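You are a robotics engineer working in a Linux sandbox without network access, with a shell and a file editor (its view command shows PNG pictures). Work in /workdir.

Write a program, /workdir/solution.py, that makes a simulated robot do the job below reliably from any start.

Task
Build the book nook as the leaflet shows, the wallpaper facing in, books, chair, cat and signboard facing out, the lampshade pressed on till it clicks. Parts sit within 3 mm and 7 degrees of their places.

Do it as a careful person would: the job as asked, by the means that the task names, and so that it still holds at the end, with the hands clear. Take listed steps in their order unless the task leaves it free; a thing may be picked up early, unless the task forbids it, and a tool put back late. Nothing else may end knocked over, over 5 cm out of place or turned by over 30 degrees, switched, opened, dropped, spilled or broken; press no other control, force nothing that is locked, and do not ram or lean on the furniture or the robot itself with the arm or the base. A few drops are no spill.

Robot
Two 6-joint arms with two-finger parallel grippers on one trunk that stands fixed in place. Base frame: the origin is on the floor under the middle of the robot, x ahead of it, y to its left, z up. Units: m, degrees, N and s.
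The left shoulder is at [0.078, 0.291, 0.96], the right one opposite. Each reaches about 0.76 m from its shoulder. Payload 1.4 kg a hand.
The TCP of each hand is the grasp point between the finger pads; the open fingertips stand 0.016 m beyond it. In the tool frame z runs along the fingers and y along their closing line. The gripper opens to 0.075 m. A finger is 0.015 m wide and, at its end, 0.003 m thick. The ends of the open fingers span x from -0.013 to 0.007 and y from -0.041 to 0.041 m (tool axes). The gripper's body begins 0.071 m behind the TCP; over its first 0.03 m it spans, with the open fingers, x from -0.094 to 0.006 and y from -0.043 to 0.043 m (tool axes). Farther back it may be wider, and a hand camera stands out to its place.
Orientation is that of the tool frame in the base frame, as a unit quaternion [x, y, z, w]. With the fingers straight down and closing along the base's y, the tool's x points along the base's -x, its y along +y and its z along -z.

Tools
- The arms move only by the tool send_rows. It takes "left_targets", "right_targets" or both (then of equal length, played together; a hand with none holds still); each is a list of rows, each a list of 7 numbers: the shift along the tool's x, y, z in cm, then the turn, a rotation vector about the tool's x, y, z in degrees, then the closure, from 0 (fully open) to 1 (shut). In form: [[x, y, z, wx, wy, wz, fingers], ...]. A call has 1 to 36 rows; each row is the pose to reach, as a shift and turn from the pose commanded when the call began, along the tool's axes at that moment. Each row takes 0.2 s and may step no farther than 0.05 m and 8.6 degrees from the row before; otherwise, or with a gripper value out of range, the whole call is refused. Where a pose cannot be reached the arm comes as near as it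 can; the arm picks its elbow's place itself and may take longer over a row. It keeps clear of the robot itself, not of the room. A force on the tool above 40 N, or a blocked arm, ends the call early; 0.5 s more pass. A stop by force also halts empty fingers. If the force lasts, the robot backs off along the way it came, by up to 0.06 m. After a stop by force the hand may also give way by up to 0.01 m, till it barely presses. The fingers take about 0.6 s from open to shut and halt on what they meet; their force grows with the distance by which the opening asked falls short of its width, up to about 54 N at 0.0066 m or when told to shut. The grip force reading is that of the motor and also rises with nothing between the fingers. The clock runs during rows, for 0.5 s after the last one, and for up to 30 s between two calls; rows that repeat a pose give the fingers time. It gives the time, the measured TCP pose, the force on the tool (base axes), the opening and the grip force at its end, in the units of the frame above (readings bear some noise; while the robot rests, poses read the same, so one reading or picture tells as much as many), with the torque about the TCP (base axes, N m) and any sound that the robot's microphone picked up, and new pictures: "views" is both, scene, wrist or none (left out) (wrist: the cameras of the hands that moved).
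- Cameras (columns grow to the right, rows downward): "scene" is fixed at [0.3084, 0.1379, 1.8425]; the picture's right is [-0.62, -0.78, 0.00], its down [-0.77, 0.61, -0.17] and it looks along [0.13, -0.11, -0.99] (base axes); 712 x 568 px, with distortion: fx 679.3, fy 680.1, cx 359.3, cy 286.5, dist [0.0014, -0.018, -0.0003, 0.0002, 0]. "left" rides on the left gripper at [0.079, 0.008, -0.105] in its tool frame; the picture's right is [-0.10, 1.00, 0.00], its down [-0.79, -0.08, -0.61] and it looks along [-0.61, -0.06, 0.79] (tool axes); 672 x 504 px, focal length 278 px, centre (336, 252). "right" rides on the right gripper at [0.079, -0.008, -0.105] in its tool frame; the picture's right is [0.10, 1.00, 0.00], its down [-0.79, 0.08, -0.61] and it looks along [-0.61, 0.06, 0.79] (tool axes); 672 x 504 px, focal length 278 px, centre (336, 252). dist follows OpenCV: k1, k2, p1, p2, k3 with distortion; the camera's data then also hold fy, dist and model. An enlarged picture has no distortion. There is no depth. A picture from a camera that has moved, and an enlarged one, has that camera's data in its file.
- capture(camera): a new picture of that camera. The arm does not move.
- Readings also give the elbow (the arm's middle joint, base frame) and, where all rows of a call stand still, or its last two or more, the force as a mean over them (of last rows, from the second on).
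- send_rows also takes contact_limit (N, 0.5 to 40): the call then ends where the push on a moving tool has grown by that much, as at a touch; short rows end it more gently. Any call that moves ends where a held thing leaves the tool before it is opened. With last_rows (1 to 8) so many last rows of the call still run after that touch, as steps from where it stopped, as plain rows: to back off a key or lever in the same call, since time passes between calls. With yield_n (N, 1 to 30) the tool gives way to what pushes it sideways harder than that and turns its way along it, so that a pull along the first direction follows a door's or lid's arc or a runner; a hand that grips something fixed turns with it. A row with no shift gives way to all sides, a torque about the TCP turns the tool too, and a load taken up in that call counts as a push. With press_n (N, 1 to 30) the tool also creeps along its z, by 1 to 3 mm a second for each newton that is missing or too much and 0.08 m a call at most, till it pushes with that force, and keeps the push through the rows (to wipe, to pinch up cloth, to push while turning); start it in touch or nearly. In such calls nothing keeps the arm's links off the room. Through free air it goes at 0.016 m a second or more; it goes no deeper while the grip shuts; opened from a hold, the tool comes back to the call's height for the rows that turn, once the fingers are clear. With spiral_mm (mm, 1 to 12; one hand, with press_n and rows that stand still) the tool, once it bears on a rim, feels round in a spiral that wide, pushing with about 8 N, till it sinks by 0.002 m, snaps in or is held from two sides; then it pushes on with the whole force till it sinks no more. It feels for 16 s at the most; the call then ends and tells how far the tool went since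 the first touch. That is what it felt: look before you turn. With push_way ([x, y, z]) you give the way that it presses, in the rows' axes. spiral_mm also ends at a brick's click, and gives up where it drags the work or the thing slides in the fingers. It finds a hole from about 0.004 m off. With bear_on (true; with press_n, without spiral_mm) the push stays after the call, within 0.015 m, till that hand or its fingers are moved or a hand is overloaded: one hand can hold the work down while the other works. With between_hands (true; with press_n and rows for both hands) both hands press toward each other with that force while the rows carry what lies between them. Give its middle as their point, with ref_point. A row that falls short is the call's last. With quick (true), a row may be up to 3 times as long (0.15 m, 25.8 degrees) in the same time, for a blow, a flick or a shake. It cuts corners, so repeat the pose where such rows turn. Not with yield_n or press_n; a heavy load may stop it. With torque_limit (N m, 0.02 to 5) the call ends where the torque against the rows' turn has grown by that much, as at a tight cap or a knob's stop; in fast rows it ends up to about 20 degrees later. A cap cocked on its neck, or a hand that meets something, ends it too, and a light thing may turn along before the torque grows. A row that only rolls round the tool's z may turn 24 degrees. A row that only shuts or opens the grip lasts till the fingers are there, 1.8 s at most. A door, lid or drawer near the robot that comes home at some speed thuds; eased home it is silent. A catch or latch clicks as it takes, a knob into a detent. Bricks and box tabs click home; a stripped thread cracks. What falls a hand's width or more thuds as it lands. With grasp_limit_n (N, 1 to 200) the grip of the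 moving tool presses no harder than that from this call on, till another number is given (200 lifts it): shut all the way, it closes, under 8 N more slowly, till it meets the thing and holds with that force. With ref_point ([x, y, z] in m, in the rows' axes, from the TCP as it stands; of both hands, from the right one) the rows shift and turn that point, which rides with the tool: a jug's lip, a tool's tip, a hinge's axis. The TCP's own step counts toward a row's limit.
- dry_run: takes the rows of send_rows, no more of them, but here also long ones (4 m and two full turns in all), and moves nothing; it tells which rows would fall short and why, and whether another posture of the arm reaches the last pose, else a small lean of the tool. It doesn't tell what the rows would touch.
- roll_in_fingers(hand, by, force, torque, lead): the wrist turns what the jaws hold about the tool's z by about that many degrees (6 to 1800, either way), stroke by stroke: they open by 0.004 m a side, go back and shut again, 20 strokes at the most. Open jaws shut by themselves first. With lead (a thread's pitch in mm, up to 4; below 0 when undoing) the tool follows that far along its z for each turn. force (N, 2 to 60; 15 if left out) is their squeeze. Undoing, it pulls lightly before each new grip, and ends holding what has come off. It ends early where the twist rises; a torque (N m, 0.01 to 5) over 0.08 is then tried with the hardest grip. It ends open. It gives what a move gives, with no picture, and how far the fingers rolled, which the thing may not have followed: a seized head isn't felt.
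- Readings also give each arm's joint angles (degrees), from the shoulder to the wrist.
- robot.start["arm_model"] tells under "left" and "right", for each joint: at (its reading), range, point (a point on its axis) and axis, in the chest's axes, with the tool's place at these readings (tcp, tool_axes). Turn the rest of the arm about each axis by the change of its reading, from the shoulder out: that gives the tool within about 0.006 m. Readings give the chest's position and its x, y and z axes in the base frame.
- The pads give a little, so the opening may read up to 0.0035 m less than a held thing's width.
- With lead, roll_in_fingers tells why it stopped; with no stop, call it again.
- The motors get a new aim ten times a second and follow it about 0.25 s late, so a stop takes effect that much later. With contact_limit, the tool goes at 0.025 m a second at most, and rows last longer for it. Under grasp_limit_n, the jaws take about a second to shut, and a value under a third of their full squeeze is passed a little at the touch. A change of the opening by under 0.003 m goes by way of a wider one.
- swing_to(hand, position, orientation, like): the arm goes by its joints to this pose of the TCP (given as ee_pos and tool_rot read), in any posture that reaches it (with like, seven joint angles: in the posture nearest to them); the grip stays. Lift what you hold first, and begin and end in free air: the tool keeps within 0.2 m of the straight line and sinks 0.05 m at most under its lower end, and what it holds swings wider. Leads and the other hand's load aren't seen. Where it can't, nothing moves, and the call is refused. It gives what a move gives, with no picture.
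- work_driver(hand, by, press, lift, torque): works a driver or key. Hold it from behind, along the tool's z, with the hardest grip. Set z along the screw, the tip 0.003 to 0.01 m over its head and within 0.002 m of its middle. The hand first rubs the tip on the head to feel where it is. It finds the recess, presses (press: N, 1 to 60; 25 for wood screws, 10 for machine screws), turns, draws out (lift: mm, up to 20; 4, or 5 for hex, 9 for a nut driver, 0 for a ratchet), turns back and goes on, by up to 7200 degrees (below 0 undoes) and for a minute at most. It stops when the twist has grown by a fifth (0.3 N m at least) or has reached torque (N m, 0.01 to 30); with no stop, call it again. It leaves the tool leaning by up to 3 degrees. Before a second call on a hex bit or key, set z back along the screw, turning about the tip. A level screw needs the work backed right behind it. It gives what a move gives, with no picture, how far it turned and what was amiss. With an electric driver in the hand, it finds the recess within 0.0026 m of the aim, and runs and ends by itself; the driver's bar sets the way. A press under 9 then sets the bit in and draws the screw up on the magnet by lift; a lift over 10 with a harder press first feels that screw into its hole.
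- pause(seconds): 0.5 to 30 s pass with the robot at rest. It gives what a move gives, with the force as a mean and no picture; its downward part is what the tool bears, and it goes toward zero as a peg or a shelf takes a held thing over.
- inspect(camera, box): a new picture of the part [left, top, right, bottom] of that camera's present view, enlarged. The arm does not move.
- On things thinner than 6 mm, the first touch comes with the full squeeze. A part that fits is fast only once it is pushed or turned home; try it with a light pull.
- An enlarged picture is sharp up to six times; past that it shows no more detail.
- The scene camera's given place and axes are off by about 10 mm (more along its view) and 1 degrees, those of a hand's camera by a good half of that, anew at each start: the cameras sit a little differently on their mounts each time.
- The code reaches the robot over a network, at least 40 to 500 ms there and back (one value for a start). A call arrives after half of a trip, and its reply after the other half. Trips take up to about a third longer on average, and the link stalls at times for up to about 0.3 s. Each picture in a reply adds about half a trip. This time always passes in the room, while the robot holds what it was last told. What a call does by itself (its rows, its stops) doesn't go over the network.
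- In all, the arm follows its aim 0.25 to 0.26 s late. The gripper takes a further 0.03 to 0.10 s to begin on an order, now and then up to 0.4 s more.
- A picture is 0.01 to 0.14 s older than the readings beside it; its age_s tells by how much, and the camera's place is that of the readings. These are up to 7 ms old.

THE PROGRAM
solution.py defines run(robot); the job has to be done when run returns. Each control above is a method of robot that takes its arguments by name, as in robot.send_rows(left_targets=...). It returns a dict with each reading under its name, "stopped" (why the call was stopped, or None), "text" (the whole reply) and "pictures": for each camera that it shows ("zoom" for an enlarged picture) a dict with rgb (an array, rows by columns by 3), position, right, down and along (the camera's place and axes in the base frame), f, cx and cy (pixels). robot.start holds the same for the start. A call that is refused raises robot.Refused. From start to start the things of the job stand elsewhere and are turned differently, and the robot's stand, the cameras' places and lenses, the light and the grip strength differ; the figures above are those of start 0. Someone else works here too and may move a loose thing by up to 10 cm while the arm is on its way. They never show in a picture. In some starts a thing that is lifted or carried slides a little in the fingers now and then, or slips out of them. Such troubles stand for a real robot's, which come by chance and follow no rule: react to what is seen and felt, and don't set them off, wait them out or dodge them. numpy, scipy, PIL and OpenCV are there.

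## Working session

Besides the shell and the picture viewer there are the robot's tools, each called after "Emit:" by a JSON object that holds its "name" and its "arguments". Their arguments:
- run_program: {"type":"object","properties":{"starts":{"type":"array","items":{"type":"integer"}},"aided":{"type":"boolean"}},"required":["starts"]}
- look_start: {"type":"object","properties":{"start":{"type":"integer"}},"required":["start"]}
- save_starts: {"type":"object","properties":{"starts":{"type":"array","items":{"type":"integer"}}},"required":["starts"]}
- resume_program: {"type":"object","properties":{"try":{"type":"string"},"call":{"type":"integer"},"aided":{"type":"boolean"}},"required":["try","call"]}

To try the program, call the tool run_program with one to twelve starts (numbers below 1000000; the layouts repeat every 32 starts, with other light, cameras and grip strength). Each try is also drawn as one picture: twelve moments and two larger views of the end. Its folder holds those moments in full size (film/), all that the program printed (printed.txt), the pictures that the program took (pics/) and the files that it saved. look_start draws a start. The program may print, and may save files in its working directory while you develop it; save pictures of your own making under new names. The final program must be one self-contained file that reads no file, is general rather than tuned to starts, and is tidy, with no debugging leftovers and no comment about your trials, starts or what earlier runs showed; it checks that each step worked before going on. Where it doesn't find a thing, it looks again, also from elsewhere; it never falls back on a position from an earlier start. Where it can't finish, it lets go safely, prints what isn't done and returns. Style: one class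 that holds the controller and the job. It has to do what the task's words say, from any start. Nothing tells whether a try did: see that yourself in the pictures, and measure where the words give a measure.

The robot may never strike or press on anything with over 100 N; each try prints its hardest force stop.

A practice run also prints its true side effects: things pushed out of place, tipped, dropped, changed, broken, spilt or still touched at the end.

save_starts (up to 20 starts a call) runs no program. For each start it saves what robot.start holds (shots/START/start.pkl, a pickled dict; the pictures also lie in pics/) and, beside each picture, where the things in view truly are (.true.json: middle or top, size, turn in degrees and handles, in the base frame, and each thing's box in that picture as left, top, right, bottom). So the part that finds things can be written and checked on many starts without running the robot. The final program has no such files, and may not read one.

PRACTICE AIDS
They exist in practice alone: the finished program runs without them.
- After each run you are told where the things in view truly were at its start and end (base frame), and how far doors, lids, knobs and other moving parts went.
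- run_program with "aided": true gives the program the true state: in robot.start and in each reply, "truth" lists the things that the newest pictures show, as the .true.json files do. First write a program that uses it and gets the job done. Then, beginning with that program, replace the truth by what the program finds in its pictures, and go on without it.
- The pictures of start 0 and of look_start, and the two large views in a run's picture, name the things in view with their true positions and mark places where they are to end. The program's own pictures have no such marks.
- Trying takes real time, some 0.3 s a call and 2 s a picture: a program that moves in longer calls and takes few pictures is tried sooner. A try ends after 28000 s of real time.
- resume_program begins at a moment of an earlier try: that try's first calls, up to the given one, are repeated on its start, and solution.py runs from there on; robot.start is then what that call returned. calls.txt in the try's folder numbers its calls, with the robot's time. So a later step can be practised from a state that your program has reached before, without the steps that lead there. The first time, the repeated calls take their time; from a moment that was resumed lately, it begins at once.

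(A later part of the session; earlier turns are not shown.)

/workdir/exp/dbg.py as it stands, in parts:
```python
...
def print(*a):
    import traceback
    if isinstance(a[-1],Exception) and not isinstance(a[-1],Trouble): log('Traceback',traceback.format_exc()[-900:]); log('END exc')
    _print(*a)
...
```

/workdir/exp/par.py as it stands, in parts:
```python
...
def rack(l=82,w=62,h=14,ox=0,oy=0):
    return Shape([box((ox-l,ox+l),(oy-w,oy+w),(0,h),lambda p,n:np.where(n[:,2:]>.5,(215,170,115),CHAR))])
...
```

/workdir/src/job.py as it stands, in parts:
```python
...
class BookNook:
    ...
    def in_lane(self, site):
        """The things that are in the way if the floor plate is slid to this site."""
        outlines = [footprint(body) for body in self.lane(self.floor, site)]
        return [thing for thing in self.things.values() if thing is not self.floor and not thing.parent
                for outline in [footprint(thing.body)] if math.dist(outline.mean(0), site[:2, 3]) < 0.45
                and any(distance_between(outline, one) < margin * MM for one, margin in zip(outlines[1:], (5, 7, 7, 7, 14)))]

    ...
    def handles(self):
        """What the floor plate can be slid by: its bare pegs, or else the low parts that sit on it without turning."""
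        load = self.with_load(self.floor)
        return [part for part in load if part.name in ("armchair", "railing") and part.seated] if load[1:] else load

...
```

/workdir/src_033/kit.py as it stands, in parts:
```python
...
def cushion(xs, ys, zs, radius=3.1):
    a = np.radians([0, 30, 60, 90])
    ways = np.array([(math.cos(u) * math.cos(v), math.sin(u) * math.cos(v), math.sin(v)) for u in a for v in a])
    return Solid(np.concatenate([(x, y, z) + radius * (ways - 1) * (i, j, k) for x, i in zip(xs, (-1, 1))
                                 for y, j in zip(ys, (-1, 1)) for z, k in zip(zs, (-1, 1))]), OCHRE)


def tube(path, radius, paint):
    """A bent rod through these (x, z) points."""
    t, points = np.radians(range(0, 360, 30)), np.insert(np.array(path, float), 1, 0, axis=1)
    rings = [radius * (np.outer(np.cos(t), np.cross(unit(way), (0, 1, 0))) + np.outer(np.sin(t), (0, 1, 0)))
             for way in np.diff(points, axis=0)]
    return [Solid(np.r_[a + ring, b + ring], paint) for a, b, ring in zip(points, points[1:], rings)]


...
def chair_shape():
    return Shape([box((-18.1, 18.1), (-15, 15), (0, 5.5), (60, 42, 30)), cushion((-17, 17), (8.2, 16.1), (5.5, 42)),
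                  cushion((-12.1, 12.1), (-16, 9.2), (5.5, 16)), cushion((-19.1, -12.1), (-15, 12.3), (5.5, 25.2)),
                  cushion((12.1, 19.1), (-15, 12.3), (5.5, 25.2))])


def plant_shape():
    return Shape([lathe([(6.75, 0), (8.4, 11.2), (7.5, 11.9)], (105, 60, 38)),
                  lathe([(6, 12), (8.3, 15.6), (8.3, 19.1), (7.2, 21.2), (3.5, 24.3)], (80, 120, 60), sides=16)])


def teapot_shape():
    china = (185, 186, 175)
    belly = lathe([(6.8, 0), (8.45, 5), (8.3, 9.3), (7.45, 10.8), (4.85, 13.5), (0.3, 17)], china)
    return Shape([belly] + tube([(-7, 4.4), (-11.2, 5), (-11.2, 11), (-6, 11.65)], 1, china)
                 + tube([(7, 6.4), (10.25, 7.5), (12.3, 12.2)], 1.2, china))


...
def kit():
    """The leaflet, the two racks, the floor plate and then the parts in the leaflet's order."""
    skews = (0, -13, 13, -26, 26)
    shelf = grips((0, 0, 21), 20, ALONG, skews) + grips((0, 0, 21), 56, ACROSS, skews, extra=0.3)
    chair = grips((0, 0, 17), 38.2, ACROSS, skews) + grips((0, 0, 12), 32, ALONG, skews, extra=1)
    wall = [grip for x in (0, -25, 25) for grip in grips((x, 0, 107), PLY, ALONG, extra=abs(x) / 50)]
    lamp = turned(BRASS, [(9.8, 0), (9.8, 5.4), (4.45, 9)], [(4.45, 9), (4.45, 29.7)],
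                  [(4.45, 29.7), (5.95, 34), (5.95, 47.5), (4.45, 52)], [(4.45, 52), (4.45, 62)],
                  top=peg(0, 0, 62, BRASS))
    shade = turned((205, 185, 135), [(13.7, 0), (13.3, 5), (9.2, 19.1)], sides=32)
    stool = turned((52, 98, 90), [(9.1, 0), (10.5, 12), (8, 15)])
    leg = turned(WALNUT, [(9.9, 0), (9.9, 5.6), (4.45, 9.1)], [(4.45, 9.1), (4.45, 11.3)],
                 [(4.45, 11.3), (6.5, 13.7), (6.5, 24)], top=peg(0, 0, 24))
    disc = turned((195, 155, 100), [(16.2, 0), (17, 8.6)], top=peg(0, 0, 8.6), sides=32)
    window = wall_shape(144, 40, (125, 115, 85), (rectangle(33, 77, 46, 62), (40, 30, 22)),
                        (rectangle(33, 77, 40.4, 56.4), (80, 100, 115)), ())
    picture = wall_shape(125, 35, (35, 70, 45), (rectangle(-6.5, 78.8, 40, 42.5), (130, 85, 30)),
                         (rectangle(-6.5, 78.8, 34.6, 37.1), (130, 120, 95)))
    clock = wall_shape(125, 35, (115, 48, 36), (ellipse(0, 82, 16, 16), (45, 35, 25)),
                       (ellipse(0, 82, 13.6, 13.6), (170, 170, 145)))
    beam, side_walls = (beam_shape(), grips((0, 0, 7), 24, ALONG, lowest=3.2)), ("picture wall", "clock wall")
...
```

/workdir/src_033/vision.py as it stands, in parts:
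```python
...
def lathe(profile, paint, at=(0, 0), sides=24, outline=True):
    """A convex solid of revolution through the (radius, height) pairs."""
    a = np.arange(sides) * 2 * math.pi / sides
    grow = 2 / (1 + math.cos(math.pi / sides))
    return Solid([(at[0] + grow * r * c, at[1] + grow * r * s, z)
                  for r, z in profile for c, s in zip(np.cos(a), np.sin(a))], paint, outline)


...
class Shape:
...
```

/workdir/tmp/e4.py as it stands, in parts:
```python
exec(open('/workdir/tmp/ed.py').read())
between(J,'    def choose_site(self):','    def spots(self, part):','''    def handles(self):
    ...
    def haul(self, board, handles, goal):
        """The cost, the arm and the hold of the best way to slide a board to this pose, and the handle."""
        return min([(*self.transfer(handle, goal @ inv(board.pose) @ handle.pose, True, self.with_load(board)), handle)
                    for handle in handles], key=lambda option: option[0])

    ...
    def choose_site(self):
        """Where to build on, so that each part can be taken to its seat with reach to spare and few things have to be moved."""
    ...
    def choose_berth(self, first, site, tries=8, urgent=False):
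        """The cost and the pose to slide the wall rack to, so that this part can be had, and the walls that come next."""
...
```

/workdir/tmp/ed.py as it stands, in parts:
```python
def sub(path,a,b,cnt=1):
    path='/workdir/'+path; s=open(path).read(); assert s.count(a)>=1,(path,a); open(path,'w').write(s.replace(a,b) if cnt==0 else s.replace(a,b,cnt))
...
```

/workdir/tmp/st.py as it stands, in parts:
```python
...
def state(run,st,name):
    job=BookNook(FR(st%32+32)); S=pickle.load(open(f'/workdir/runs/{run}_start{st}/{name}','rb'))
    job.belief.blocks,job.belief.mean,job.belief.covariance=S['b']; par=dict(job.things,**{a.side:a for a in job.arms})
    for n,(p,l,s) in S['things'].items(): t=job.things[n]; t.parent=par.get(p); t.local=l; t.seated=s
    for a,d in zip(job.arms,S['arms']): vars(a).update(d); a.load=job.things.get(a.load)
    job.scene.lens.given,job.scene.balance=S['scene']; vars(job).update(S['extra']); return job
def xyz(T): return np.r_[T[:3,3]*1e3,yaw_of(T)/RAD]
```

```bash
cd /workdir && sed -n 800,1141p src/job.py
```

```text
        self.take(arm, part, k)
        self.lift(arm, part)
        angles = np.array([0, -13, 13, -26, 26])
        self.set_down(arm, around(spot, [0], [0], angles), np.abs(angles) / 13)
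        part.mishaps[:] = 0

    def slide(self, board, handles, goal):
        """Slides the floor plate or a rack over the table, holding it by one of the handles that stand on it."""
        cost, arm, k, handle = self.haul(board, handles, goal)
        self.slides, place, seated = self.slides + 1, handle.relative, handle.seated
        if cost == np.inf:
            raise Trouble(f"the {board.name} is out of reach")
        self.take(arm, handle, k)
        if handle is not board:
            board.put(arm, handle.relative @ inv(place), spread(2, 1, 1, 1))
        try:
            self.drag(arm, board, goal)
        finally:
            board.hand_over(None)
            if handle is not board:
                handle.put(board, place, spread(0.4, 0.2, 1, 0.3))
            board.settle()
            self.let_go(arm, None if handle is board else board)
        handle.mishaps[:] = 0
        self.sight(arm, board)
        if seated:
            self.approve(arm, handle)

    def drag(self, arm, board, goal):
        """Draws a held board to a pose in stages, as long as its handle stays upright."""
        start, way = board.pose, to_vector(inv(board.pose) @ goal)
        stages = math.ceil(max(np.linalg.norm(way[:3]) / 0.045, abs(way[5]) / (18 * RAD), 1))
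        for stage in range(1, stages + 3):
            self.push(arm, board, [(board.pose, 1), (blend(start, goal, min(stage / stages, 1)), 1)], step=0.006)
            self.relax(arm)
            board.loosen(spread(2, 1, 1.5, 2))
            view = self.picture(arm, self.outline(arm, board, arm.load))
            if not all(self.see(arm, view, thing, spread(15, 0, 4, 8)) for thing in dict.fromkeys((board, arm.load))):
                return
            if not is_off(board.pose, goal, 5, 3) or tilt_of(arm.load.pose) > 5 * RAD:
                return

    # ------------------------------------------------------------ mounting

    def above(self, arm, place, height):
        """The held part's pose at a height on its way down to a place."""
        return arm.descent(place @ inv(arm.load.relative), place[:3, 3])(height) @ place

    def line_up(self, arm, part, place, height):
        """Brings the held part to a height above a place, coming down anew until it is close enough."""
        for attempt in range(3):
            if attempt:
                self.go(arm, self.above(arm, place(), height + 12 * MM) @ inv(part.relative))
            self.go(arm, self.above(arm, place(), height) @ inv(part.relative), 0.007)
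            self.look(arm, part)
            miss = part.pose[:3, 3] - place()[:3, 3]
            if np.linalg.norm(miss[:2]) < 1.8 * MM and miss[2] > height - 3 * MM:
                return

    def onto_pegs(self, arm, part, seat):
        """Lowers a part over its pegs."""
        self.line_up(arm, part, seat, (PEG + 5) * MM)
        self.push(arm, part, [(self.above(arm, seat(), (PEG + 1.5) * MM), 0), (seat(), 0), (seat(), 3)])

    def into_slots(self, arm, part, seat):
        """Sets a plate down aslant just short of its slots, draws it across ever harder till it drops in, and rights it."""
        side, foot = part.kind.outward, (0, 0, -TAB * MM)

        def at(*where):
            return seat() @ slanted(side, *where)

        def push(*stations, **manner):
            self.push(arm, part, stations, foot, 1.2 * MM, **manner)
            return apply(inv(seat()) @ part.pose, foot) * (1, side, 1) - foot

        self.line_up(arm, part, lambda: at(-2, TAB, 6), 5 * MM)
        push((self.above(arm, at(-2, TAB, 6), 1.5 * MM), 0), (at(-2, 8, 6), 1))
        across = side * seat()[:3, 1]
        for pull, swing in zip((0.7, 1.4, 2.1, 2.8, 3.5), itertools.cycle((2, -2))):
            if push((at(2, 8, 6, swing), pull * across - 1.5 * UP), yielding=across, onward=True)[1] > 6 * MM:
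                return
            if push((at(2, 6, 6, -swing), 0.5 * across - 2.5 * UP), onward=True)[2] < 6.3 * MM:
                push((at(2, 1, 0, 1), 2), (at(0, 0, -0.5), 4), (at(0, 0, 0), 4), onward=True)
                return

    def onto_tabs(self, arm, part, seat):
        """Draws the low end of a slanting beam inward over one wall's tab, and then the other end over the other's.

        Outward the walls tip along with the beam. The one that leans more comes first, and is righted on the way.
        """
        wall = max(map(self.things.get, part.kind.on), key=lambda wall: wall.leaning)
        side, out = np.sign(apply(inv(seat()), wall.pose[:3, 3])[0]), max(wall.leaning, 0) / MM

        def at(inward, height, slant):
            tab = apply(inv(seat()) @ wall.pose, (0, -wall.leaning, WALL * MM))[0]
            return seat() @ shift(tab - side * inward * MM, 0, height * MM) @ turn(1, side * slant * RAD) @ shift(-side * 75 * MM)

        self.line_up(arm, part, lambda: at(-out - 3, 8, 4), 5 * MM)
        self.push(arm, part, [(at(-out - 3, 5, 4), 1), (at(5, 4, 4), 1.5), (at(3, 2, 3), 1.5)], (side * 75 * MM, 0, 0), 1.2 * MM)
        for _ in range(3):
            self.push(arm, part, [(at(3, 2, 3.5), 0.5), (at(3, 2, 1), 1.5), (at(-6, 2, 0), 2), (at(2, 0, 0), 3), (at(0, 0, 0), 4)],
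                      (-side * 25 * MM, 0, 0), 0.8 * MM)
            first, second = apply(inv(seat()) @ part.pose, [(side * 75 * MM, 0, 0), (-side * 75 * MM, 0, 0)])[:, 2]
            if first > 6 * MM or second < 4 * MM:
                return

    def click(self, arm):
        """Presses the lampshade harder and harder till it clicks, and tells whether it has."""
        seat = self.shade.pose
        if not self.clicked:
            for force in (8, 12, 16, 20):
                self.push(arm, self.shade, [(seat, force)])
                if self.clicked:
                    break
            self.relax(arm)
        return self.clicked

    def short_of(self, arm, part, seat):
        """How far the held part is from a seat: above it, or beside it as the hand's camera sees it."""
        miss, sight = part.pose[:3, 3] - seat[:3, 3], unit(part.pose[:3, 3] - arm.camera[:3, 3])
        return max(miss[2], 0.85 * np.linalg.norm(np.cross(miss, sight)))

    def insert(self, arm, part, seat):
        """Works the held part into a seat, trying again a little aside; tells whether it has gone in."""
        beam = part.name.endswith("beam")
        turned = part.kind.turns[self.easiest(arm, seat() @ part.kind.turns)]
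        way = self.into_slots if part.name in RACKED else self.onto_tabs if beam else self.onto_pegs
        before = shift(y=13 * MM * part.name.endswith("wall")) @ turned
        self.travel(arm, self.above(arm, seat() @ before, part.kind.depth + 17 * MM) @ inv(part.relative))
        seen = self.look(arm, part)
        for attempt, offset in enumerate((0, 0, 0, 1.5, -1.5, 0, 3, -3)):
            if (attempt in (2, 5) or not attempt and not seen) and not self.leaving:
                self.watch(part)
            aside = shift(*offset * MM * unit(arm.pose[:3, int(beam)] * (1, 1, 0)))
            way(arm, part, lambda: aside @ seat() @ turned)
            self.relax(arm)
            self.floor.loosen(spread(0.4, 0, 0, 0.2))
            for wall in self.wobbly(self.floor):
                wall.put(self.floor, wall.kind.seat @ turn(0, -wall.leaning / (WALL * MM)), PLAY)
            self.look(arm, part)
            if self.short_of(arm, part, seat()) < 0.3 * part.kind.depth + (0.2 * attempt + 2.4 * (part is self.shade)) * MM:
                if part is not self.shade or self.click(arm):
                    return True
            self.go(arm, shift(z=16 * MM) @ arm.pose)
        self.go(arm, self.above(arm, seat() @ before, part.kind.depth + 17 * MM) @ inv(part.relative))
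        return False

    def stands(self, part):
        """Whether a part can stand on the table by itself: no plate can, nor the shade once the lamp hangs on it."""
        return part.name not in RACKED and not (part is self.shade and self.clicked)

    def mount(self, arm, part):
        """Sets the held part into its seat and lets go of it. If it will not go in, it is put down to be taken anew."""
        if not self.insert(arm, part, lambda: self.seat(part)):
            if self.stands(part):
                self.unsure |= {part.name} & set(SIDED)
                self.put_aside(arm)
            raise Trouble(f"the {part.name} does not go into its seat")
        self.let_go(arm, self.floor)
        self.approve(arm, part)

    def put_back(self, arm):
        """Returns a held plate, which cannot stand on the table, to its slots in the rack."""
        if arm.load and arm.load.name in RACKED:
            name, x, y = RACKED[arm.load.name]
            rack, self.leaving = self.things[name], True
            if not (rack.known and self.insert(arm, arm.load, lambda: rack.pose @ shift(x * MM, y * MM))):
                raise Trouble(f"the {arm.load.name} does not go into its rack")
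            self.let_go(arm, rack)

    def put_aside(self, arm):
        if arm.load:
            spots, costs = self.spots(arm.load)
            lamp = arm.load.kind.seat[2, 3] if arm.load is self.shade and self.clicked else 0
            self.set_down(arm, shift(z=lamp) @ spots, costs)

    def right(self, wall):
        """Pushes the top of the leaning window wall upright with one finger; the other passes before the back beam."""
        kind, gap = wall.kind, 0.06
        tools = self.seat(wall) @ shift(y=(PLY / 2 + 1.2) * MM - gap / 2, z=4 * MM) @ kind.holds
        back = shift(*self.seat(wall)[:3, 1] * (wall.leaning + 4 * MM))
        costs = room_costs(self.arms[0], back @ tools, np.full(len(tools), gap), self.bodies([wall]))[0]
        costs = costs + kind.costs + [reach_costs(arm, back, tools) for arm in self.arms]
        side, k = np.unravel_index(np.argmin(costs), costs.shape)
        self.rightings += 1
        if costs[side, k] < np.inf:
            arm, hold = self.arms[side], inv(self.seat(wall)) @ tools[k]
            self.travel(arm, shift(z=self.rise(tools[k], wall) + 9 * MM) @ back @ tools[k], gap)
            self.sight(arm, wall)
            for place in (back, np.eye(4), back, shift(z=self.rise(tools[k], wall) + 9 * MM) @ back):
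                self.go(arm, place @ self.seat(wall) @ hold, 0.004)
            wall.loosen(PLAY)
            self.sight(arm, wall)

    def approve(self, arm, part):
        """Checks that a part has stayed in its seat, if need be in a second view from elsewhere."""
        free = bool(part.kind.symmetry)
        turned = min(part.kind.turns, key=lambda T: abs(yaw_of(inv(part.pose) @ self.seat(part) @ T)))
        for again in (False, True):
            part.put(self.floor, inv(self.floor.pose) @ self.seat(part) @ turned, spread(0.5, 0.15, 0.5, 0.8 * free + 0.05))
            arm = again and self.face(part) or arm
            view = self.picture(arm, self.outline(arm, part), 90)
            self.see(arm, view, self.floor, spread(4, 0, 0, 2))
            seen = self.see(arm, view, part, spread(3, 3, 5, 5 * free), enough=0.5)
            miss = to_vector(inv(self.floor.pose @ part.kind.seat @ turned) @ part.pose)
            part.seated = seen and np.linalg.norm(miss[:3]) < 2.5 * MM and np.linalg.norm(miss[3:5 + free]) < 5 * RAD
            if part.seated:
                for wall in [self.things[name] for name in part.kind.on if name.endswith("wall")]:
                    wall.put(self.floor, wall.kind.seat, spread(0.2, 0.1, 0.1, 0.1))
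                self.troubles = 0
                return
        raise Trouble(f"the {part.name} is not in its seat", None if seen else part)

    # ------------------------------------------------------------ the order of work

    def prepare(self):
        """One step toward having the floor plate in easy reach and all parts where they can be had later."""
        if self.site is None:
            self.home = self.rack.pose
            self.site = self.choose_site()
            self.berth = self.choose_berth(self.things["window wall"], self.site)[1]
        if is_off(self.floor.pose, self.site, 12, 6) and self.slides < MOST_SLIDES:
            options = [(*self.choose_spot(thing), thing) for thing in self.in_lane(self.site) if thing in self.parts]
            if not options:
                return self.slide(self.floor, self.handles(), self.site)
            cost, spot, part = min(options, key=lambda option: option[0])
            if cost == np.inf:
                raise Trouble("there is no room for the floor plate")
            return self.stow(part, spot)
        for part in self.parts:
            if not part.parent and self.hold_costs(part, part.pose, self.outlook(part, self.floor.pose)).min() > DETOUR:
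                if self.take_cost(part) < DETOUR or self.hindrance(part):
                    return self.bring_out(part)
                if self.shift_rack(part):
                    return None
        self.ready = True

    def shift_rack(self, part):
        """Slides the wall rack if that makes this part easier to have, and tells whether it did."""
        if self.slides >= MOST_SLIDES:
            return False
        berth = self.choose_berth(part, self.site, 8 if part.parent else 25)[1]
        if not is_off(self.rack.pose, berth, 8, 5):
            return False
        self.slide(self.rack, [self.things["clock wall"]], berth)
        return True

    def shift_nook(self):
        """Plans to slide the half-built nook if that makes the next parts easier to mount, and tells whether it does."""
        if self.handles() and self.slides < MOST_SLIDES:
            self.site = self.choose_site()
            self.ready = not is_off(self.floor.pose, self.site, 12, 6)
        return not self.ready

    def askew(self):
        wall = self.things["window wall"]
        return wall.seated and wall.leaning > 3.5 * MM and self.rightings < MOST_RIGHTINGS

    def step(self):
        """Does the next thing that has to be done."""
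        part = next((part for part in self.parts if not part.seated), None)
        for one in [self.floor] + self.parts:
            if not one.known:
                raise Trouble(f"the {one.name} cannot be found")
        for arm in self.arms:
            if arm.load:
                keep_on = arm.load is part and self.ready and (self.troubles % 3 or not self.stands(part))
                return self.mount(arm, part) if keep_on else self.put_aside(arm)
        if self.askew():
            return self.right(self.things["window wall"])
        if self.unsure:
            return self.examine(self.things[min(self.unsure)])
        if not self.ready:
            return self.prepare()
        self.site = self.floor.pose
        cost, arm, k = self.transfer(part, self.seat(part))
        astray = part.name == "clock wall" and is_off(self.rack.pose, self.home, 44, 26)
        if part.parent is self.rack and (astray or cost > DETOUR) and self.shift_rack(part):
            return None
        if cost > DETOUR + 2 and not part.parent:
            if self.take_cost(part) > DETOUR and self.hindrance(part):
                return self.bring_out(part)
            detour, spot = self.choose_spot(part)
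            if detour + 3 < cost:
                return self.stow(part, spot)
        if cost > 2 * DETOUR and self.shift_nook():
            return None
        if cost == np.inf:
            raise Trouble(f"the {part.name} is out of reach")
        self.take(arm, part, k)
        self.lift(arm, part)
        self.mount(arm, part)

    def recover(self):
        """Backs off after a trouble and finds out how things stand."""
        for thing in self.lost:
            if thing.known:
                thing.hand_over(None)
        for arm in self.arms:
            arm.load = None if arm.load in self.lost else arm.load
            if not arm.parked:
                self.go(arm, shift(z=20 * MM) @ arm.pose)
        self.review()

    def work(self):
        """Goes on step by step till all parts sit, or till troubles keep coming with no headway."""
        troubled = False
        for _ in range(MOST_STEPS):
            if self.troubles > MOST_TROUBLES or all(part.seated for part in self.parts) and not self.askew():
                return
            try:
                if troubled:
                    self.recover()
                troubled = False
                self.step()
            except self.setbacks as trouble:
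                print("Trouble:", trouble)
                self.troubles, troubled = self.troubles + 1, True
                self.lost |= {getattr(trouble, "lost", None)} - {None}

    def finish(self):
        """Sets down what a hand still holds, takes both hands clear and tells how far the job has got."""
        for arm, action in itertools.product(self.arms, (self.put_back, self.put_aside, self.park)):
            arm.load = None if arm.load in self.lost else arm.load
            try:
                action(arm)
            except self.setbacks as trouble:
                print("Trouble:", trouble)
        left = [part.name for part in self.parts if not part.seated]
        print(f"Not done: {', '.join(left)}." if left else "The book nook is built.")

    def build(self):
        try:
            self.get_to_know()
            self.work()
        except self.setbacks as trouble:
            print("Trouble:", trouble)
        self.finish()


def run(robot):
    BookNook(robot).build()
```

```bash
cd /workdir && cat > tmp/e5.py <<'EOF'
exec(open('/workdir/tmp/ed.py').read())
sub(K,'''    belly = lathe([(6.8, 0), (8.45, 5), (8.3, 9.3), (7.45, 10.8), (4.85, 13.5), (0.3, 17)], china)
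    return Shape([belly] + tube([(-7, 4.4), (-11.2, 5), (-11.2, 11), (-6, 11.65)], 1, china)
                 + tube([(7, 6.4), (10.25, 7.5), (12.3, 12.2)], 1.2, china))''',
'''    belly = lathe([(6.65, 0), (8.27, 5), (8.12, 9.3), (7.48, 10.8), (4.8, 13.5), (0.1, 17)], china)
    return Shape([belly] + tube([(-7, 4.6), (-11.2, 5), (-11.2, 11.2), (-6, 11.75)], 0.8, china)
                 + tube([(7, 6.6), (10.4, 7.9), (12.05, 12.2)], 1.2, china))''')
sub(K,'''[(9.9, 0), (9.9, 5.6), (4.45, 9.1)], [(4.45, 9.1), (4.45, 11.3)],
                 [(4.45, 11.3), (6.5, 13.7), (6.5, 24)]''','''[(9.8, 0), (9.9, 5.5), (4.15, 9)], [(4.15, 9), (4.15, 11.4)],
                 [(4.15, 11.4), (6.5, 13.7), (6.5, 24)]''')
sub(K,'[(13.7, 0), (13.3, 5), (9.2, 19.1)]','[(12.9, 0), (13.7, 0.7), (13.3, 4.6), (9.2, 19.1)]')
sub(K,'''[(9.8, 0), (9.8, 5.4), (4.45, 9)], [(4.45, 9), (4.45, 29.7)],
                  [(4.45, 29.7), (5.95, 34), (5.95, 47.5), (4.45, 52)], [(4.45, 52), (4.45, 62)],''',
'''[(9.8, 0), (9.8, 5.3), (4.45, 8.6)], [(4.45, 8.6), (4.45, 29.6)],
                  [(4.45, 29.6), (5.85, 34.2), (5.85, 47.6), (4.45, 52.3)], [(4.45, 52.3), (4.45, 62)],''')
sub(K,'[(6.75, 0), (8.4, 11.2), (7.5, 11.9)]','[(6.75, 0), (8.4, 11.2), (7.5, 11.7)]')
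sub(K,'[(6, 12), (8.3, 15.6), (8.3, 19.1), (7.2, 21.2), (3.5, 24.3)]','[(6.1, 12), (8.3, 15.6), (8.3, 19.1), (7.2, 21.5), (3.5, 24.4)]')
sub(K,'cushion((-17, 17), (8.2, 16.1), (5.5, 42))','cushion((-17, 17), (8.5, 16.1), (5.5, 42))')
EOF
python3 tmp/e5.py; time python3 tmp/q31.py; cat exp/dbg.py; cat tmp/dry.py; cat tmp/pkg.sh; cat tmp/q32.py; cat tmp/st.py
```

```text
pot plant   n40 toward the camera %: median -0.12 sd 0.67  by elevation: ['-0.4(2)', '-0.0(20)', '-0.1(18)']
lamp stand  n102 toward the camera %: median -0.28 sd 0.70  by elevation: ['-0.3(39)', '-0.1(28)', '-0.5(4)', '-0.4(31)']
lampshade   n54 toward the camera %: median -0.46 sd 0.78  by elevation: ['-0.1(34)', '-1.0(9)', '-0.4(2)', '-0.9(9)']
footstool   n144 toward the camera %: median -0.18 sd 0.32  by elevation: ['-0.2(94)', '-0.1(11)', '0.3(24)', '-0.0(15)']
table leg   n38 toward the camera %: median -0.50 sd 0.98  by elevation: ['-0.0(15)', '-1.6(2)', '-1.9(17)', '-0.7(4)']
table disc  n98 toward the camera %: median 0.15 sd 0.47  by elevation: ['-0.1(39)', '-0.2(10)', '0.3(40)', '0.7(9)']
teapot      n68 toward the camera %: median -0.38 sd 0.60  by elevation: ['-0.1(26)', '-0.4(23)', '-1.0(17)', '-0.8(2)']
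armchair    n137 toward the camera %: median -0.58 sd 0.32  by elevation: ['-0.6(93)', '-0.6(12)', '-0.6(21)', '-0.3(11)']
red shelf   n89 toward the camera %: median 0.27 sd 0.64  by elevation: ['0.9(29)', '0.3(51)', '-0.0(9)']
blue shelf  n146 toward the camera %: median -0.08 sd 0.75  by elevation: ['-0.4(5)', '-0.0(18)', '-0.0(72)', '-0.2(51)']
cat         n60 toward the camera %: median 0.29 sd 0.92  by elevation: ['-0.5(29)', '0.7(31)']
railing     n55 toward the camera %: median 0.06 sd 0.47  by elevation: ['0.2(18)', '-0.1(10)', '0.1(27)']

import time, pickle, sys; SENDS=open('sends.pkl','wb')
LOG=open('log.txt','w'); FITS=open('fits.pkl','wb')
SC=np.array([1e3,1e3,1e3,1/RAD,1/RAD,1/RAD]); J=[None]
def log(*a):
    LOG.write(' '.join(np.array2string(x,precision=1 if np.abs(x).max()>.5 else 2,suppress_small=True,max_line_width=200) if isinstance(x,np.ndarray) else f'{x:.3g}' if isinstance(x,float) else str(x) for x in a)+'\n'); LOG.flush()
NPIC=[0]; NCALL=[0]
CLOCK=[0]; LAST=[None]
def clock(job=None): return round(CLOCK[0])
class Counted:
    def __init__(s,r): s.r=r; s.start=r.start; s.Refused=r.Refused
    def __getattr__(s,n):
        def f(**k):
            NCALL[0]+=1; r=getattr(s.r,n)(**k); s.last=r
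            if 'clock' in r and n!='inspect': CLOCK[0]=r['clock']; LAST[0]=r
            extra=[l for l in r.get('text','').split('\n') if not l.startswith(('left_','right_','left joints','right joints','chest','clock','stops so far','picture','zoom','Picture'))and l.strip()]
            if n!='inspect' and (extra or r.get('stopped')): log('      call',NCALL[0],r.get('stopped'),str(extra)[:300])
            return r
        return f
def patch(name):
    def deco(f):
        old=getattr(BookNook,name); setattr(BookNook,name,lambda *a,**k:f(old,*a,**k))
    return deco
@patch('__init__')
def _(old,self,robot): J[0]=self; old(self,Counted(robot))
@patch('picture')
def _(old,self,eye,*a,**k):
    v=old(self,eye,*a,**k); NPIC[0]+=1; v.n=NPIC[0]; v.call=NCALL[0]; v.drawn={}; return v
def draw(view,name,f):
    if f.count>12:
        view.drawn[name]=visible_edges(view,[Body(b.shape,f.motion@b.pose) for b in f.bodies],f.others,900)[1]
    im=(255*(view.rgb[:,:,::-1]/255)**0.75).astype(np.uint8)
    for i,px in enumerate(view.drawn.values()):
        for u in np.round(px).astype(int): im[u[1],u[0]]=[(255,255,0),(255,0,255),(0,255,255),(0,255,0)][i%4]
    cv2.imwrite(f'p{view.n:03d}.jpg',im,[1,88])
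@patch('fit')
def _(old,self,eye,view,thing,*a,**k):
    t=time.process_time(); f=old(self,eye,view,thing,*a,**k)
    log(f'      fit p{view.n} {eye.side[0]} {thing.name} {f.support:.2f} n{f.count} d',f.vector*SC,'sd',np.sqrt(np.diag(f.covariance))*SC,f'{time.process_time()-t:.1f}s')
    if thing.name not in view.drawn: draw(view,thing.name,f)
    return f
@patch('accept')
def _(old,self,eye,view,thing,f):
    draw(view,thing.name,f); old(self,eye,view,thing,f)
    pickle.dump(dict(n=view.n,call=view.call,name=thing.name,eye=getattr(eye,'side','scene'),cam=eye.camera,pose=thing.pose,held=isinstance(thing.parent,Arm),support=f.support,balance=view.balance,
       hand=(eye.pose,eye.gap) if isinstance(eye,Arm) else None,others=[(b.name,b.pose) for b in f.others if b.name]),FITS); FITS.flush()
def told(name,show):
    @patch(name)
    def _(old,self,*a,**k):
        log(f'{"  "*DEPTH[0]}> {name}',*show(*a),f't{clock()} c{NCALL[0]} cpu{time.process_time():.0f}'); DEPTH[0]+=1
        try: return old(self,*a,**k)
        finally: DEPTH[0]-=1
DEPTH=[0]
def xyz(T): return np.r_[T[:3,3]*1e3,yaw_of(T)/RAD]
for n_,s_ in dict(survey=lambda:(),review=lambda:(),calibrate=lambda a:(a.side,),examine=lambda p:(p.name,),explore=lambda m,v:([t.name for t in m],),
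    take=lambda a,t,k:(a.side,t.name,'lean',LEANS[k%len(LEANS)],'head',t.kind.grips[k].heading,'skew',t.kind.grips[k].skew,xyz(t.pose)),
    mount=lambda a,p:(p.name,'gap',a.gap*1e3,'in hand',to_vector(inv(turn(1,math.pi))@p.relative)*SC),set_down=lambda a,s,c:(xyz(s[0]),len(s)),slide=lambda b,h,g:(b.name,xyz(b.pose),xyz(g)),let_go=lambda a,p:(),right=lambda w:(w.leaning*1e3,)).items(): told(n_,s_)
@patch('recognise')
def _(old,self,eye,view,thing,*a):
    r=old(self,eye,view,thing,*a); log('    recognise',thing.name,float(r[0]),xyz(r[1])); return r
def miss(job,part):
    M=inv(job.seat(part))@part.pose; M=M@min(part.kind.turns,key=lambda T:abs(yaw_of(M@T))); return to_vector(M)*SC
@patch('look')
def _(old,self,arm,part):
    before=miss(self,part); r=old(self,arm,part); log('    look',f'p{NPIC[0]}',part.name,'before',before,'after',miss(self,part),'' if r else 'UNSEEN'); return r
@patch('watch')
def _(old,self,part):
    before=miss(self,part); old(self,part); log('    WATCH',f'p{NPIC[0]}',part.name,'before',before,'after',miss(self,part))
_books=books_in_front
def books_in_front(view,shelf):
    side = np.sign(apply(inv(shelf), view.eye)[1])
    points = np.stack(np.meshgrid(np.linspace(-22, 22, 60), side * 9.95, np.linspace(10, 22, 7)), -1)[0] * MM
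    level = logs(view.sample(view.project(apply(shelf, points))))
    log('    books p%d'%view.n,float(np.median(np.abs(level[3:] - level[:-3]).mean((0, 2)))),side); return _books(view,shelf)
def save(job,name):
    S=dict(b=(job.belief.blocks,job.belief.mean,job.belief.covariance),n=NPIC[0],calls=NCALL[0],
      things={n:(getattr(t.parent,'name',getattr(t.parent,'side',None)),t.local,t.seated) for n,t in job.things.items()},
      arms=[dict({k:v for k,v in vars(a).items() if k not in('robot','belief','reply','lens','load')},load=a.load.name if a.load else None) for a in job.arms],
      scene=(job.scene.lens.given,job.scene.balance),extra={k:v for k,v in vars(job).items() if k not in('robot','belief','arms','scene','things','floor','parts','rack','shade','setbacks','lost','ghosts')},
      layout=dict(mat=job.mat,poses={t.name:t.pose for t in job.things.values() if t.known}))
    pickle.dump(S,open(name,'wb'))
def load(job,name):
    S=pickle.load(open(name,'rb')); job.belief.blocks,job.belief.mean,job.belief.covariance=S['b']; NPIC[0]=S['n']; NCALL[0]=S['calls']; par=dict(job.things,**{a.side:a for a in job.arms})
    for n,(p,l,s) in S['things'].items(): t=job.things[n]; t.parent=par.get(p); t.local=l; t.seated=s
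    for a,d in zip(job.arms,S['arms']): vars(a).update(d); a.load=job.things.get(a.load)
    job.scene.lens.given,job.scene.balance=S['scene']; vars(job).update(S['extra'])
@patch('step')
def _(old,self):
    save(self,f's{NCALL[0]:04d}.pkl'); return old(self)
def calib(job):
    for arm in job.arms:
        b=job.belief[arm.side+' joints']; log(arm.side,'offsets',b[:6]/RAD,'sag',b[6:9]*100,'backlash',b[9:12]/RAD,'eye',job.belief[arm.side+' eye']*SC,'lag',arm.lag/RAD,'fric',arm.friction/RAD)
@patch('send')
def _(old,job,self,aims,*a,**k):
    q0,a0,lag,fr=self.angles,self.solve(self.aim)[0],self.lag,self.friction
    try: old(job,self,aims,*a,**k)
    finally:
        pickle.dump(dict(side=self.side,call=NCALL[0],q0=q0,a0=a0,aims=self.solve(np.array(aims))[0],q=self.angles,lag=lag,fr=fr,load=getattr(self.load,'name',None),by=sys._getframe(3).f_code.co_name,F=LAST[0][self.side+'_force'],coarse=self.own_angles(LAST[0][self.side+'_joint angles']),gap=self.gap),SENDS); SENDS.flush()
_tr=Trouble.__init__
def _t(self,text,lost=None): log('!! TROUBLE',text,f't{clock()} c{NCALL[0]} p{NPIC[0]}'); _tr(self,text,lost)
Trouble.__init__=_t
@patch('get_to_know')
def _(old,self):
    old(self); log('get_to_know ok'); calib(self); save(self,'end.pkl')
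@patch('approve')
def _(old,self,arm,part):
    try: old(self,arm,part)
    finally:
        if part.known: log('    APPROVE',f'p{NPIC[0]}',part.name,part.seated,miss(self,part))
_print=print
def print(*a):
    import traceback
    if isinstance(a[-1],Exception) and not isinstance(a[-1],Trouble): log('Traceback',traceback.format_exc()[-900:]); log('END exc')
    _print(*a)
_run=run
def run(robot):
    import traceback
    try: _run(robot)
    except Exception: log('Traceback',traceback.format_exc()[-700:]); print(traceback.format_exc()[-80:])
    job=J[0]; save(job,'last.pkl'); log('END',f't{clock()} c{NCALL[0]} p{NPIC[0]} cpu{time.process_time():.0f}',[p.name for p in job.parts if not p.seated]); print('seated',sum(p.seated for p in job.parts))
# kinematic dry run of the plan with perfect sight
exec(open('/workdir/tmp/new.py').read())
class Kin:
    class Refused(Exception): pass
    def __init__(s,n): s.start=pickle.load(open(f'/workdir/shots/{n if os.path.exists(f"/workdir/shots/{n}") else 0}/start.pkl','rb')); s.t=0
Arm.bend=lambda *a:np.zeros(6); Arm.learn_lag=lambda *a:None
class Dry(BookNook):
    def send(s,arm,aims,closure=None):
        arm.closure=arm.closure if closure is None else closure
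        arm.aim=aims[-1]; arm.angles=arm.solve(arm.aim)[0]; s.clicked|=arm.load is not None and arm.load.name=='lampshade' and abs(arm.load.pose[2,3]-.817)<.002; s.robot.t+=.2*len(aims)+.7
        arm.gap=max(OPEN*(1-arm.closure),getattr(arm,'width',0) if arm.closure==1 else 0)
    def picture(s,*a,**k): s.pics+=1
    def outline(s,*a): pass
    def see(s,*a,**k): return True
    def take(s,arm,thing,k):
        g=thing.kind.grips[k]; arm.width=g.width; c=s.hold_costs(thing,thing.pose,s.bodies([thing]))[s.arms.index(arm),k]
        s.line.append(f'{thing.name[:8]} {arm.side[0]} l{LEANS[k%len(LEANS)]:.0f} c{c:.1f}'+(f' sk{g.skew}' if g.skew else '')); super().take(arm,thing,k)
    def square_up(s,arm,thing,grip):
        g=SimpleNamespace(**dict(vars(grip),skew=0)); super().square_up(arm,thing,g)
    def drag(s,arm,board,goal): s.push(arm,board,[(goal,1)],step=.006)
    def mount(s,arm,part):
        at=s.seat(part)@part.kind.turns; at=at[s.easiest(arm,at)]; tool=at@inv(part.relative)
        s.line[-1]+=f'+{reach_costs(arm,at[None],inv(part.relative),part.kind.way_in)[0]:.1f}+{room_costs(arm,tool[None],np.array([arm.gap+.008]),s.bodies([part]))[0][0]:.1f}'; super().mount(arm,part)
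    def set_down(s,arm,spots,c): s.line[-1]+=f' STOW{spots[0,:2,3]}'; super().set_down(arm,spots,c)
    def slide(s,b,h,goal): a=b.pose; super().slide(b,h,goal); s.line[-1]+=f' SLIDE{a[:2,3]}{yaw_of(a)/RAD:.0f}>{goal[:2,3]}{yaw_of(goal)/RAD:.0f} '
if os.environ.get('FAST'): Dry.way=lambda s,arm,goal,gap: goal[None]
def layout(n):
    L=layout0(n); P=L['poses']
    if abs(yaw_of(P['small rack'])/RAD+90)>90: P['small rack']=P['small rack']@turn(2,math.pi)
    if P['leaflet'][1,3]<-.3: P['leaflet']=upright(.76,-.03,TABLE_Z,-90*RAD)
    return L
def layout0(n):
    fs=sorted(glob.glob(f'/workdir/runs/*_start{n}/end.pkl'))
    for f in fs[::-1]:
        L=pickle.load(open(f,'rb'))['layout']
        if len(L['poses'])==23 and 'get_to_know ok' in open(f[:-7]+'log.txt').read(): return L
    L=pickle.load(open(f'/workdir/tmp/lay{n}.pkl','rb')); return L
def setup(n,L):
    job=Dry(Kin(n)); job.pics=0; job.line=[]; job.mat=L['mat']
    for name,T in L['poses'].items():
        if name in RACKED: r,x,y=RACKED[name]; job.things[name].put(job.things[r],shift(x*MM,y*MM),spread(1,1,1,1))
        else: job.things[name].put(None,upright(*T[:2,3],TABLE_Z-job.things[name].shape.low[2],yaw_of(T)),spread(1,1,1,1))
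    for arm in job.arms: arm.friction*=0; arm.lag*=0; job.send(arm,[poses_of(arm.rest)])
    return job
def dry(n,L):
    job=setup(n,L); t0=time.time()
    try:
        for _ in range(60):
            if all(p.seated for p in job.parts): break
            job.step()
        r='ok'
    except Trouble as e: r='FAIL '+str(e)
    return job,f'{n} {r} sim {job.robot.t:.0f}s pics {job.pics} cpu {time.time()-t0:.0f}s'
if __name__=='__main__':
    for n in map(int,sys.argv[1:]):
        job,r=dry(n,layout(n)); print(r,'\n   ',' | '.join(l for l in job.line if os.environ.get('ALL') or any(w in l for w in('SLIDE','STOW','window','picture','clock','bea','front'))),flush=True)
#!/bin/bash
# run a python script over numbers on two cores
s=$1; shift; echo "$@" | tr ' ' '\n' | OMP_NUM_THREADS=1 OPENBLAS_NUM_THREADS=1 xargs -P2 -n1 python3 $s
exec(open('/workdir/tmp/st.py').read())
for s in ('s0628.pkl','s0642.pkl'):
    j=state('033',66,s); w=j.things['clock wall']
    print(s,'rack',xyz(j.rack.pose),'home',xyz(j.home),'wall',xyz(w.pose),w.leaning,'floor',xyz(j.floor.pose),'slides',j.slides)
    oth=j.bodies([w]); take=j.hold_costs(w,w.pose,oth); put=j.hold_costs(w,j.seat(w),oth,False); k=w.kind
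    np.set_printoptions(precision=1)
    for a in (0,1):
      for g in range(0,len(k.holds),13):
        gr=k.grips[g]
        if gr.skew==0 and (np.isfinite(take[a,g:g+13]).any() or np.isfinite(put[a,g:g+13]).any()): print(a,gr.point[0],gr.heading,'take',take[a,g:g+13],'\n          put ',put[a,g:g+13])
    print(j.transfer(w,j.seat(w))[0]); c,b=j.choose_berth(w,j.floor.pose); print(c,xyz(b))
exec(open('/workdir/tmp/new.py').read())
class FR(Fake):
    Refused=KeyError
def state(run,st,name):
    job=BookNook(FR(st%32+32)); S=pickle.load(open(f'/workdir/runs/{run}_start{st}/{name}','rb'))
    job.belief.blocks,job.belief.mean,job.belief.covariance=S['b']; par=dict(job.things,**{a.side:a for a in job.arms})
    for n,(p,l,s) in S['things'].items(): t=job.things[n]; t.parent=par.get(p); t.local=l; t.seated=s
    for a,d in zip(job.arms,S['arms']): vars(a).update(d); a.load=job.things.get(a.load)
    job.scene.lens.given,job.scene.balance=S['scene']; vars(job).update(S['extra']); return job
def xyz(T): return np.r_[T[:3,3]*1e3,yaw_of(T)/RAD]
real	0m53.946s
user	0m53.365s
sys	0m0.384s
```

```bash
cd /workdir && cat > tmp/q33.py <<'EOF'
exec(open('/workdir/tmp/st.py').read())
j=state('033',66,'s0642.pkl'); w=j.things['clock wall']
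print('rack',xyz(j.rack.pose),'home',xyz(j.home),'wall',xyz(w.pose),'floor',xyz(j.floor.pose),'slides',j.slides)
t=time.time(); s=j.choose_site(); print(xyz(s),time.time()-t)
h=j.haul(j.floor,j.handles(),s); print(h[0],h[1].side,h[2],h[3].name)
print([t.name for t in j.in_lane(s)])
c,b=j.choose_berth(w,s,8,True); print(c,xyz(b))
EOF
python3 tmp/q33.py; cat tmp/stress.py; FAST=1 tmp/pkg.sh tmp/dry.py $(seq 32 43)
```

```text
rack [622.63 265.44 754.93 -47.49] home [622.62 297.74 754.72 -72.41] wall [592.11 237.21 755.03 -47.44] floor [434.81  25.55 755.05 -79.5 ] slides 2
[ 450.    145.    755.05 -169.5 ] 0.8855865001678467
3.5816122335089977 right 25 railing
['back beam']
13.281280750148772 [610.62 261.74 754.72 -64.41]
src=open('/workdir/tmp/dry.py').read(); exec(src[:src.index("if __name__")])
BASES=[int(x) for x in os.environ.get('BASES','32 33 34 35 36 37 38 39 40 41 42 43').split()]
KINDS={k.name:k for k in kit()}
def synth(seed):
    r=np.random.default_rng(seed); n=BASES[seed%len(BASES)]; L=layout(n); P={k:v.copy() for k,v in L['poses'].items() if k not in RACKED}
    def free(name,T):
        o=footprint(Body(KINDS[name].shape,T))
        return inside(L['mat'],o).min()>.004 and all(distance_between(o,footprint(Body(KINDS[m].shape,P[m])))>.014 for m in P if m!=name)
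    def jig(name,d,a,flip):
        for _ in range(60):
            T=shift(*r.uniform(-d,d,2))@P[name]@turn(2,(flip+r.uniform(-a,a))*RAD)
            if free(name,T): P[name]=T; return
    jig('floor',.015,20,r.choice([0,0,0,90,180,270])); jig('wall rack',.02,14,0); jig('small rack',.01,6,0)
    for m in P:
        if m.endswith('beam'): jig(m,.01,8,0)
        elif m not in('floor','wall rack','small rack','leaflet'): jig(m,.03,180,0)
    fx=P['floor'][0,3]; S=shift(r.uniform(max(-.02,.465-fx),min(.02,.59-fx)),r.uniform(-.035,.035))
    for m in P:
        if m not in('floor','wall rack','small rack','leaflet') and min(math.dist((S@P[m])[:2,3],(.06,y)) for y in(.3,-.3))>.67: P[m]=shift(-.025)@P[m] if free(m,shift(-.025)@P[m]) else P[m]
    return n,dict(mat=L['mat']+S[:2,3],poses=dict({k:S@v for k,v in P.items()},**{k:None for k in RACKED}))
if __name__=='__main__':
    for s in map(int,sys.argv[1:]):
        n,L=synth(s); job,r=dry(n,L); hard=[l for l in job.line if any(float(x)>4.5 for x in __import__('re').findall(r'[c+](\d+\.\d|inf)',l))]
        y=lambda m:round(yaw_of(L['poses'][m])/RAD)
        print(f'S{s}',r,y('floor'),y('wall rack'),y('small rack'),'stows',sum('STOW' in l for l in job.line),'slides',sum('SLIDE' in l for l in job.line),' | '.join(l.split(' S')[0] for l in hard),flush=True)
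32 ok sim 498s pics 157 cpu 13s 
    front be l l15 c0.2 STOW[0.55 0.49] | back bea l l15 c0.2 STOW[0.46 0.61] | floor l l15 c0.2 SLIDE[0.56 0.12]-87>[0.43 0.12]-87  | red shel l l53 c5.2 sk13 STOW[0.49 0.55] | clock wa l l22 c10.4 sk13 SLIDE[0.57 0.31]-101>[0.55 0.31]-56  | window w l l30 c1.0+0.5+0.0 | picture  l l22 c0.3+0.1+0.0 | clock wa l l30 c0.5 SLIDE[0.55 0.31]-56>[0.54 0.31]-77  | clock wa l l15 c0.4+0.2+0.0 | back bea l l15 c0.0+0.2+1.1 | front be l l15 c0.0+0.2+0.0
33 ok sim 492s pics 160 cpu 14s 
    front be l l8 c0.2 STOW[0.37 0.19] | back bea l l15 c0.2 STOW[0.52 0.4 ] | floor l l38 c1.0 SLIDE[ 0.58 -0.02]-174>[ 0.43 -0.03]-84  | armchair r l15 c0.0 STOW[ 0.55 -0.23] | clock wa l l30 c9.7 sk13 SLIDE[0.61 0.22]-91>[0.59 0.25]-31  | window w l l38 c0.7+1.5+0.1 | picture  l l22 c0.3+0.2+0.0 | clock wa l l47 c1.5 SLIDE[0.59 0.25]-31>[0.57 0.24]-83  | clock wa l l47 c11.8 sk-26 SLIDE[0.57 0.24]-83>[0.58 0.25]-115  | clock wa l l50 c2.0+0.8+0.0 | back bea l l30 c0.3+0.3+1.1 | front be l l15 c0.3+0.1+0.0
34 FAIL the wall rack is out of reach sim 373s pics 126 cpu 11s 
    front be l l8 c0.2 STOW[0.4  0.31] | back bea l l30 c0.6 STOW[0.58 0.55] | floor l l15 c0.2 SLIDE[0.55 0.09]-91>[0.43 0.1 ]-91  | armchair r l0 c0.4 STOW[ 0.4  -0.29] | clock wa l l38 c1.5 SLIDE[0.62 0.3 ]-72>[0.62 0.27]-12  | window w l l38 c0.6+0.5+0.1 | picture  l l30 c0.3+0.1+0.0
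35 ok sim 506s pics 151 cpu 13s 
    back bea r l8 c0.1 STOW[ 0.43 -0.23] | floor l l8 c0.2 SLIDE[0.46 0.11]-178>[0.41 0.04]-178  | front be l l22 c0.4 STOW[0.46 0.49] | armchair r l8 c0.0 STOW[ 0.31 -0.08] | window w l l22 c1.1+0.2+0.0 | picture  l l38 c1.0+0.4+0.0 | clock wa l l8 c0.3+0.1+0.0 | back bea r l15 c0.0+0.1+1.1 | front be l l8 c0.0+0.1+0.0
36 ok sim 446s pics 146 cpu 10s 
    front be l l8 c0.2 STOW[0.49 0.46] | back bea l l8 c0.2 STOW[0.28 0.25] | floor l l8 c0.4 SLIDE[0.5  0.08]110>[0.37 0.04]175  | window w l l8 c0.9+0.6+0.0 | picture  l l30 c0.6+0.3+0.0 | clock wa l l8 c0.4+0.1+0.0 | back bea l l8 c0.2+0.1+1.1 | front be l l8 c0.0+0.1+0.0
37 ok sim 501s pics 151 cpu 11s 
    front be l l15 c0.2 STOW[0.55 0.4 ] | back bea r l8 c0.1 STOW[ 0.43 -0.38] | floor l l15 c0.3 SLIDE[0.52 0.03]-89>[0.39 0.04]-101  | armchair r l15 c0.1 STOW[ 0.52 -0.11] | window w l l38 c0.9+0.5+0.2 | picture  l l15 c0.3+0.1+0.0 | clock wa l l15 c2.6+0.7+0.0 | back bea r l22 c0.1+0.2+1.1 | front be l l15 c0.1+0.2+0.0
38 FAIL the wall rack is out of reach sim 419s pics 131 cpu 10s 
    front be l l22 c0.4 STOW[0.46 0.67] | back bea l l30 c0.6 STOW[0.58 0.58] | floor l l15 c0.3 SLIDE[0.57 0.14]-102>[0.43 0.17]-90  | red shel r l38 c0.8 STOW[ 0.37 -0.02] | green sh l l50 c2.4 STOW[0.4 0.7] | clock wa l l22 c0.6 SLIDE[0.58 0.41]-66>[0.58 0.38]-21  | window w l l30 c0.4+1.2+0.0 | picture  l l22 c0.2+0.1+0.0
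39 ok sim 495s pics 151 cpu 10s 
    front be r l8 c0.1 STOW[ 0.55 -0.32] | back bea l l8 c0.2 STOW[0.52 0.4 ] | floor l l30 c0.6 SLIDE[0.55 0.04]-69>[0.39 0.04]-4  | armchair r l15 c0.2 STOW[ 0.4  -0.08] | window w l l15 c0.4+0.1+0.0 | picture  l l8 c0.3+0.2+0.0 | clock wa l l38 c0.9+0.4+0.0 | back bea l l8 c0.1+0.1+1.1 | front be r l8 c0.0+0.1+0.0
40 ok sim 558s pics 172 cpu 15s 
    front be l l15 c1.4 STOW[0.46 0.61] | back bea l l22 c0.6 STOW[0.55 0.58] | floor l l15 c0.3 SLIDE[0.56 0.12]-95>[0.47 0.14]-83  | red shel l l47 c4.4 sk-13 STOW[0.4  0.64] | green sh l l38 c0.5 STOW[0.58 0.16] | armchair l l22 c0.1 STOW[ 0.46 -0.02] | teapot r l43 c0.9 STOW[ 0.43 -0.02] | clock wa l l-8 c0.6 SLIDE[0.54 0.37]-90>[0.54 0.37]-60  | window w l l43 c1.9+1.2+0.1 | picture  l l15 c0.3+0.1+0.0 | clock wa l l-8 c0.6 SLIDE[0.54 0.37]-60>[0.53 0.37]-74  | clock wa l l22 c0.6+0.2+0.0 | back bea l l22 c0.2+0.3+1.1 | front be l l15 c0.0+0.2+0.0
41 ok sim 450s pics 151 cpu 12s 
    front be l l8 c0.2 STOW[0.52 0.4 ] | floor l l15 c0.3 SLIDE[0.51 0.06]-86>[0.43 0.07]-86  | green sh l l38 c7.7 sk26 STOW[0.58 0.1 ] | window w l l30 c0.7+0.8+0.0 | picture  l l8 c0.3+0.1+0.0 | clock wa l l22 c0.5+0.4+0.0 | back bea l l0 c2.8 STOW[0.43 0.55] | back bea l l15 c0.0+0.2+1.1 | front be l l8 c0.1+0.2+0.0
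42 FAIL the wall rack is out of reach sim 420s pics 131 cpu 13s 
    front be l l8 c0.2 STOW[0.34 0.22] | back bea l l8 c0.2 STOW[0.4  0.46] | floor r l22 c0.2 SLIDE[0.5  0.01]-90>[ 0.37 -0.01]-90  | blue she r l8 c0.2 STOW[ 0.4  -0.32] | armchair r l15 c0.1 STOW[ 0.52 -0.11] | clock wa l l22 c0.5 SLIDE[0.56 0.24]-94>[0.56 0.24]-49  | window w l l30 c0.5+0.3+0.1 | picture  l l22 c0.3+0.2+0.0
43 FAIL the wall rack is out of reach sim 361s pics 112 cpu 12s 
    back bea l l15 c0.3 STOW[0.55 0.49] | front be l l15 c1.5 STOW[0.46 0.61] | floor l l15 c0.2 SLIDE[0.55 0.11]-92>[0.43 0.12]-92  | clock wa l l15 c0.3 SLIDE[0.54 0.31]-95>[0.52 0.37]-170  | armchair l l47 c2.1 STOW[0.61 0.04]
```

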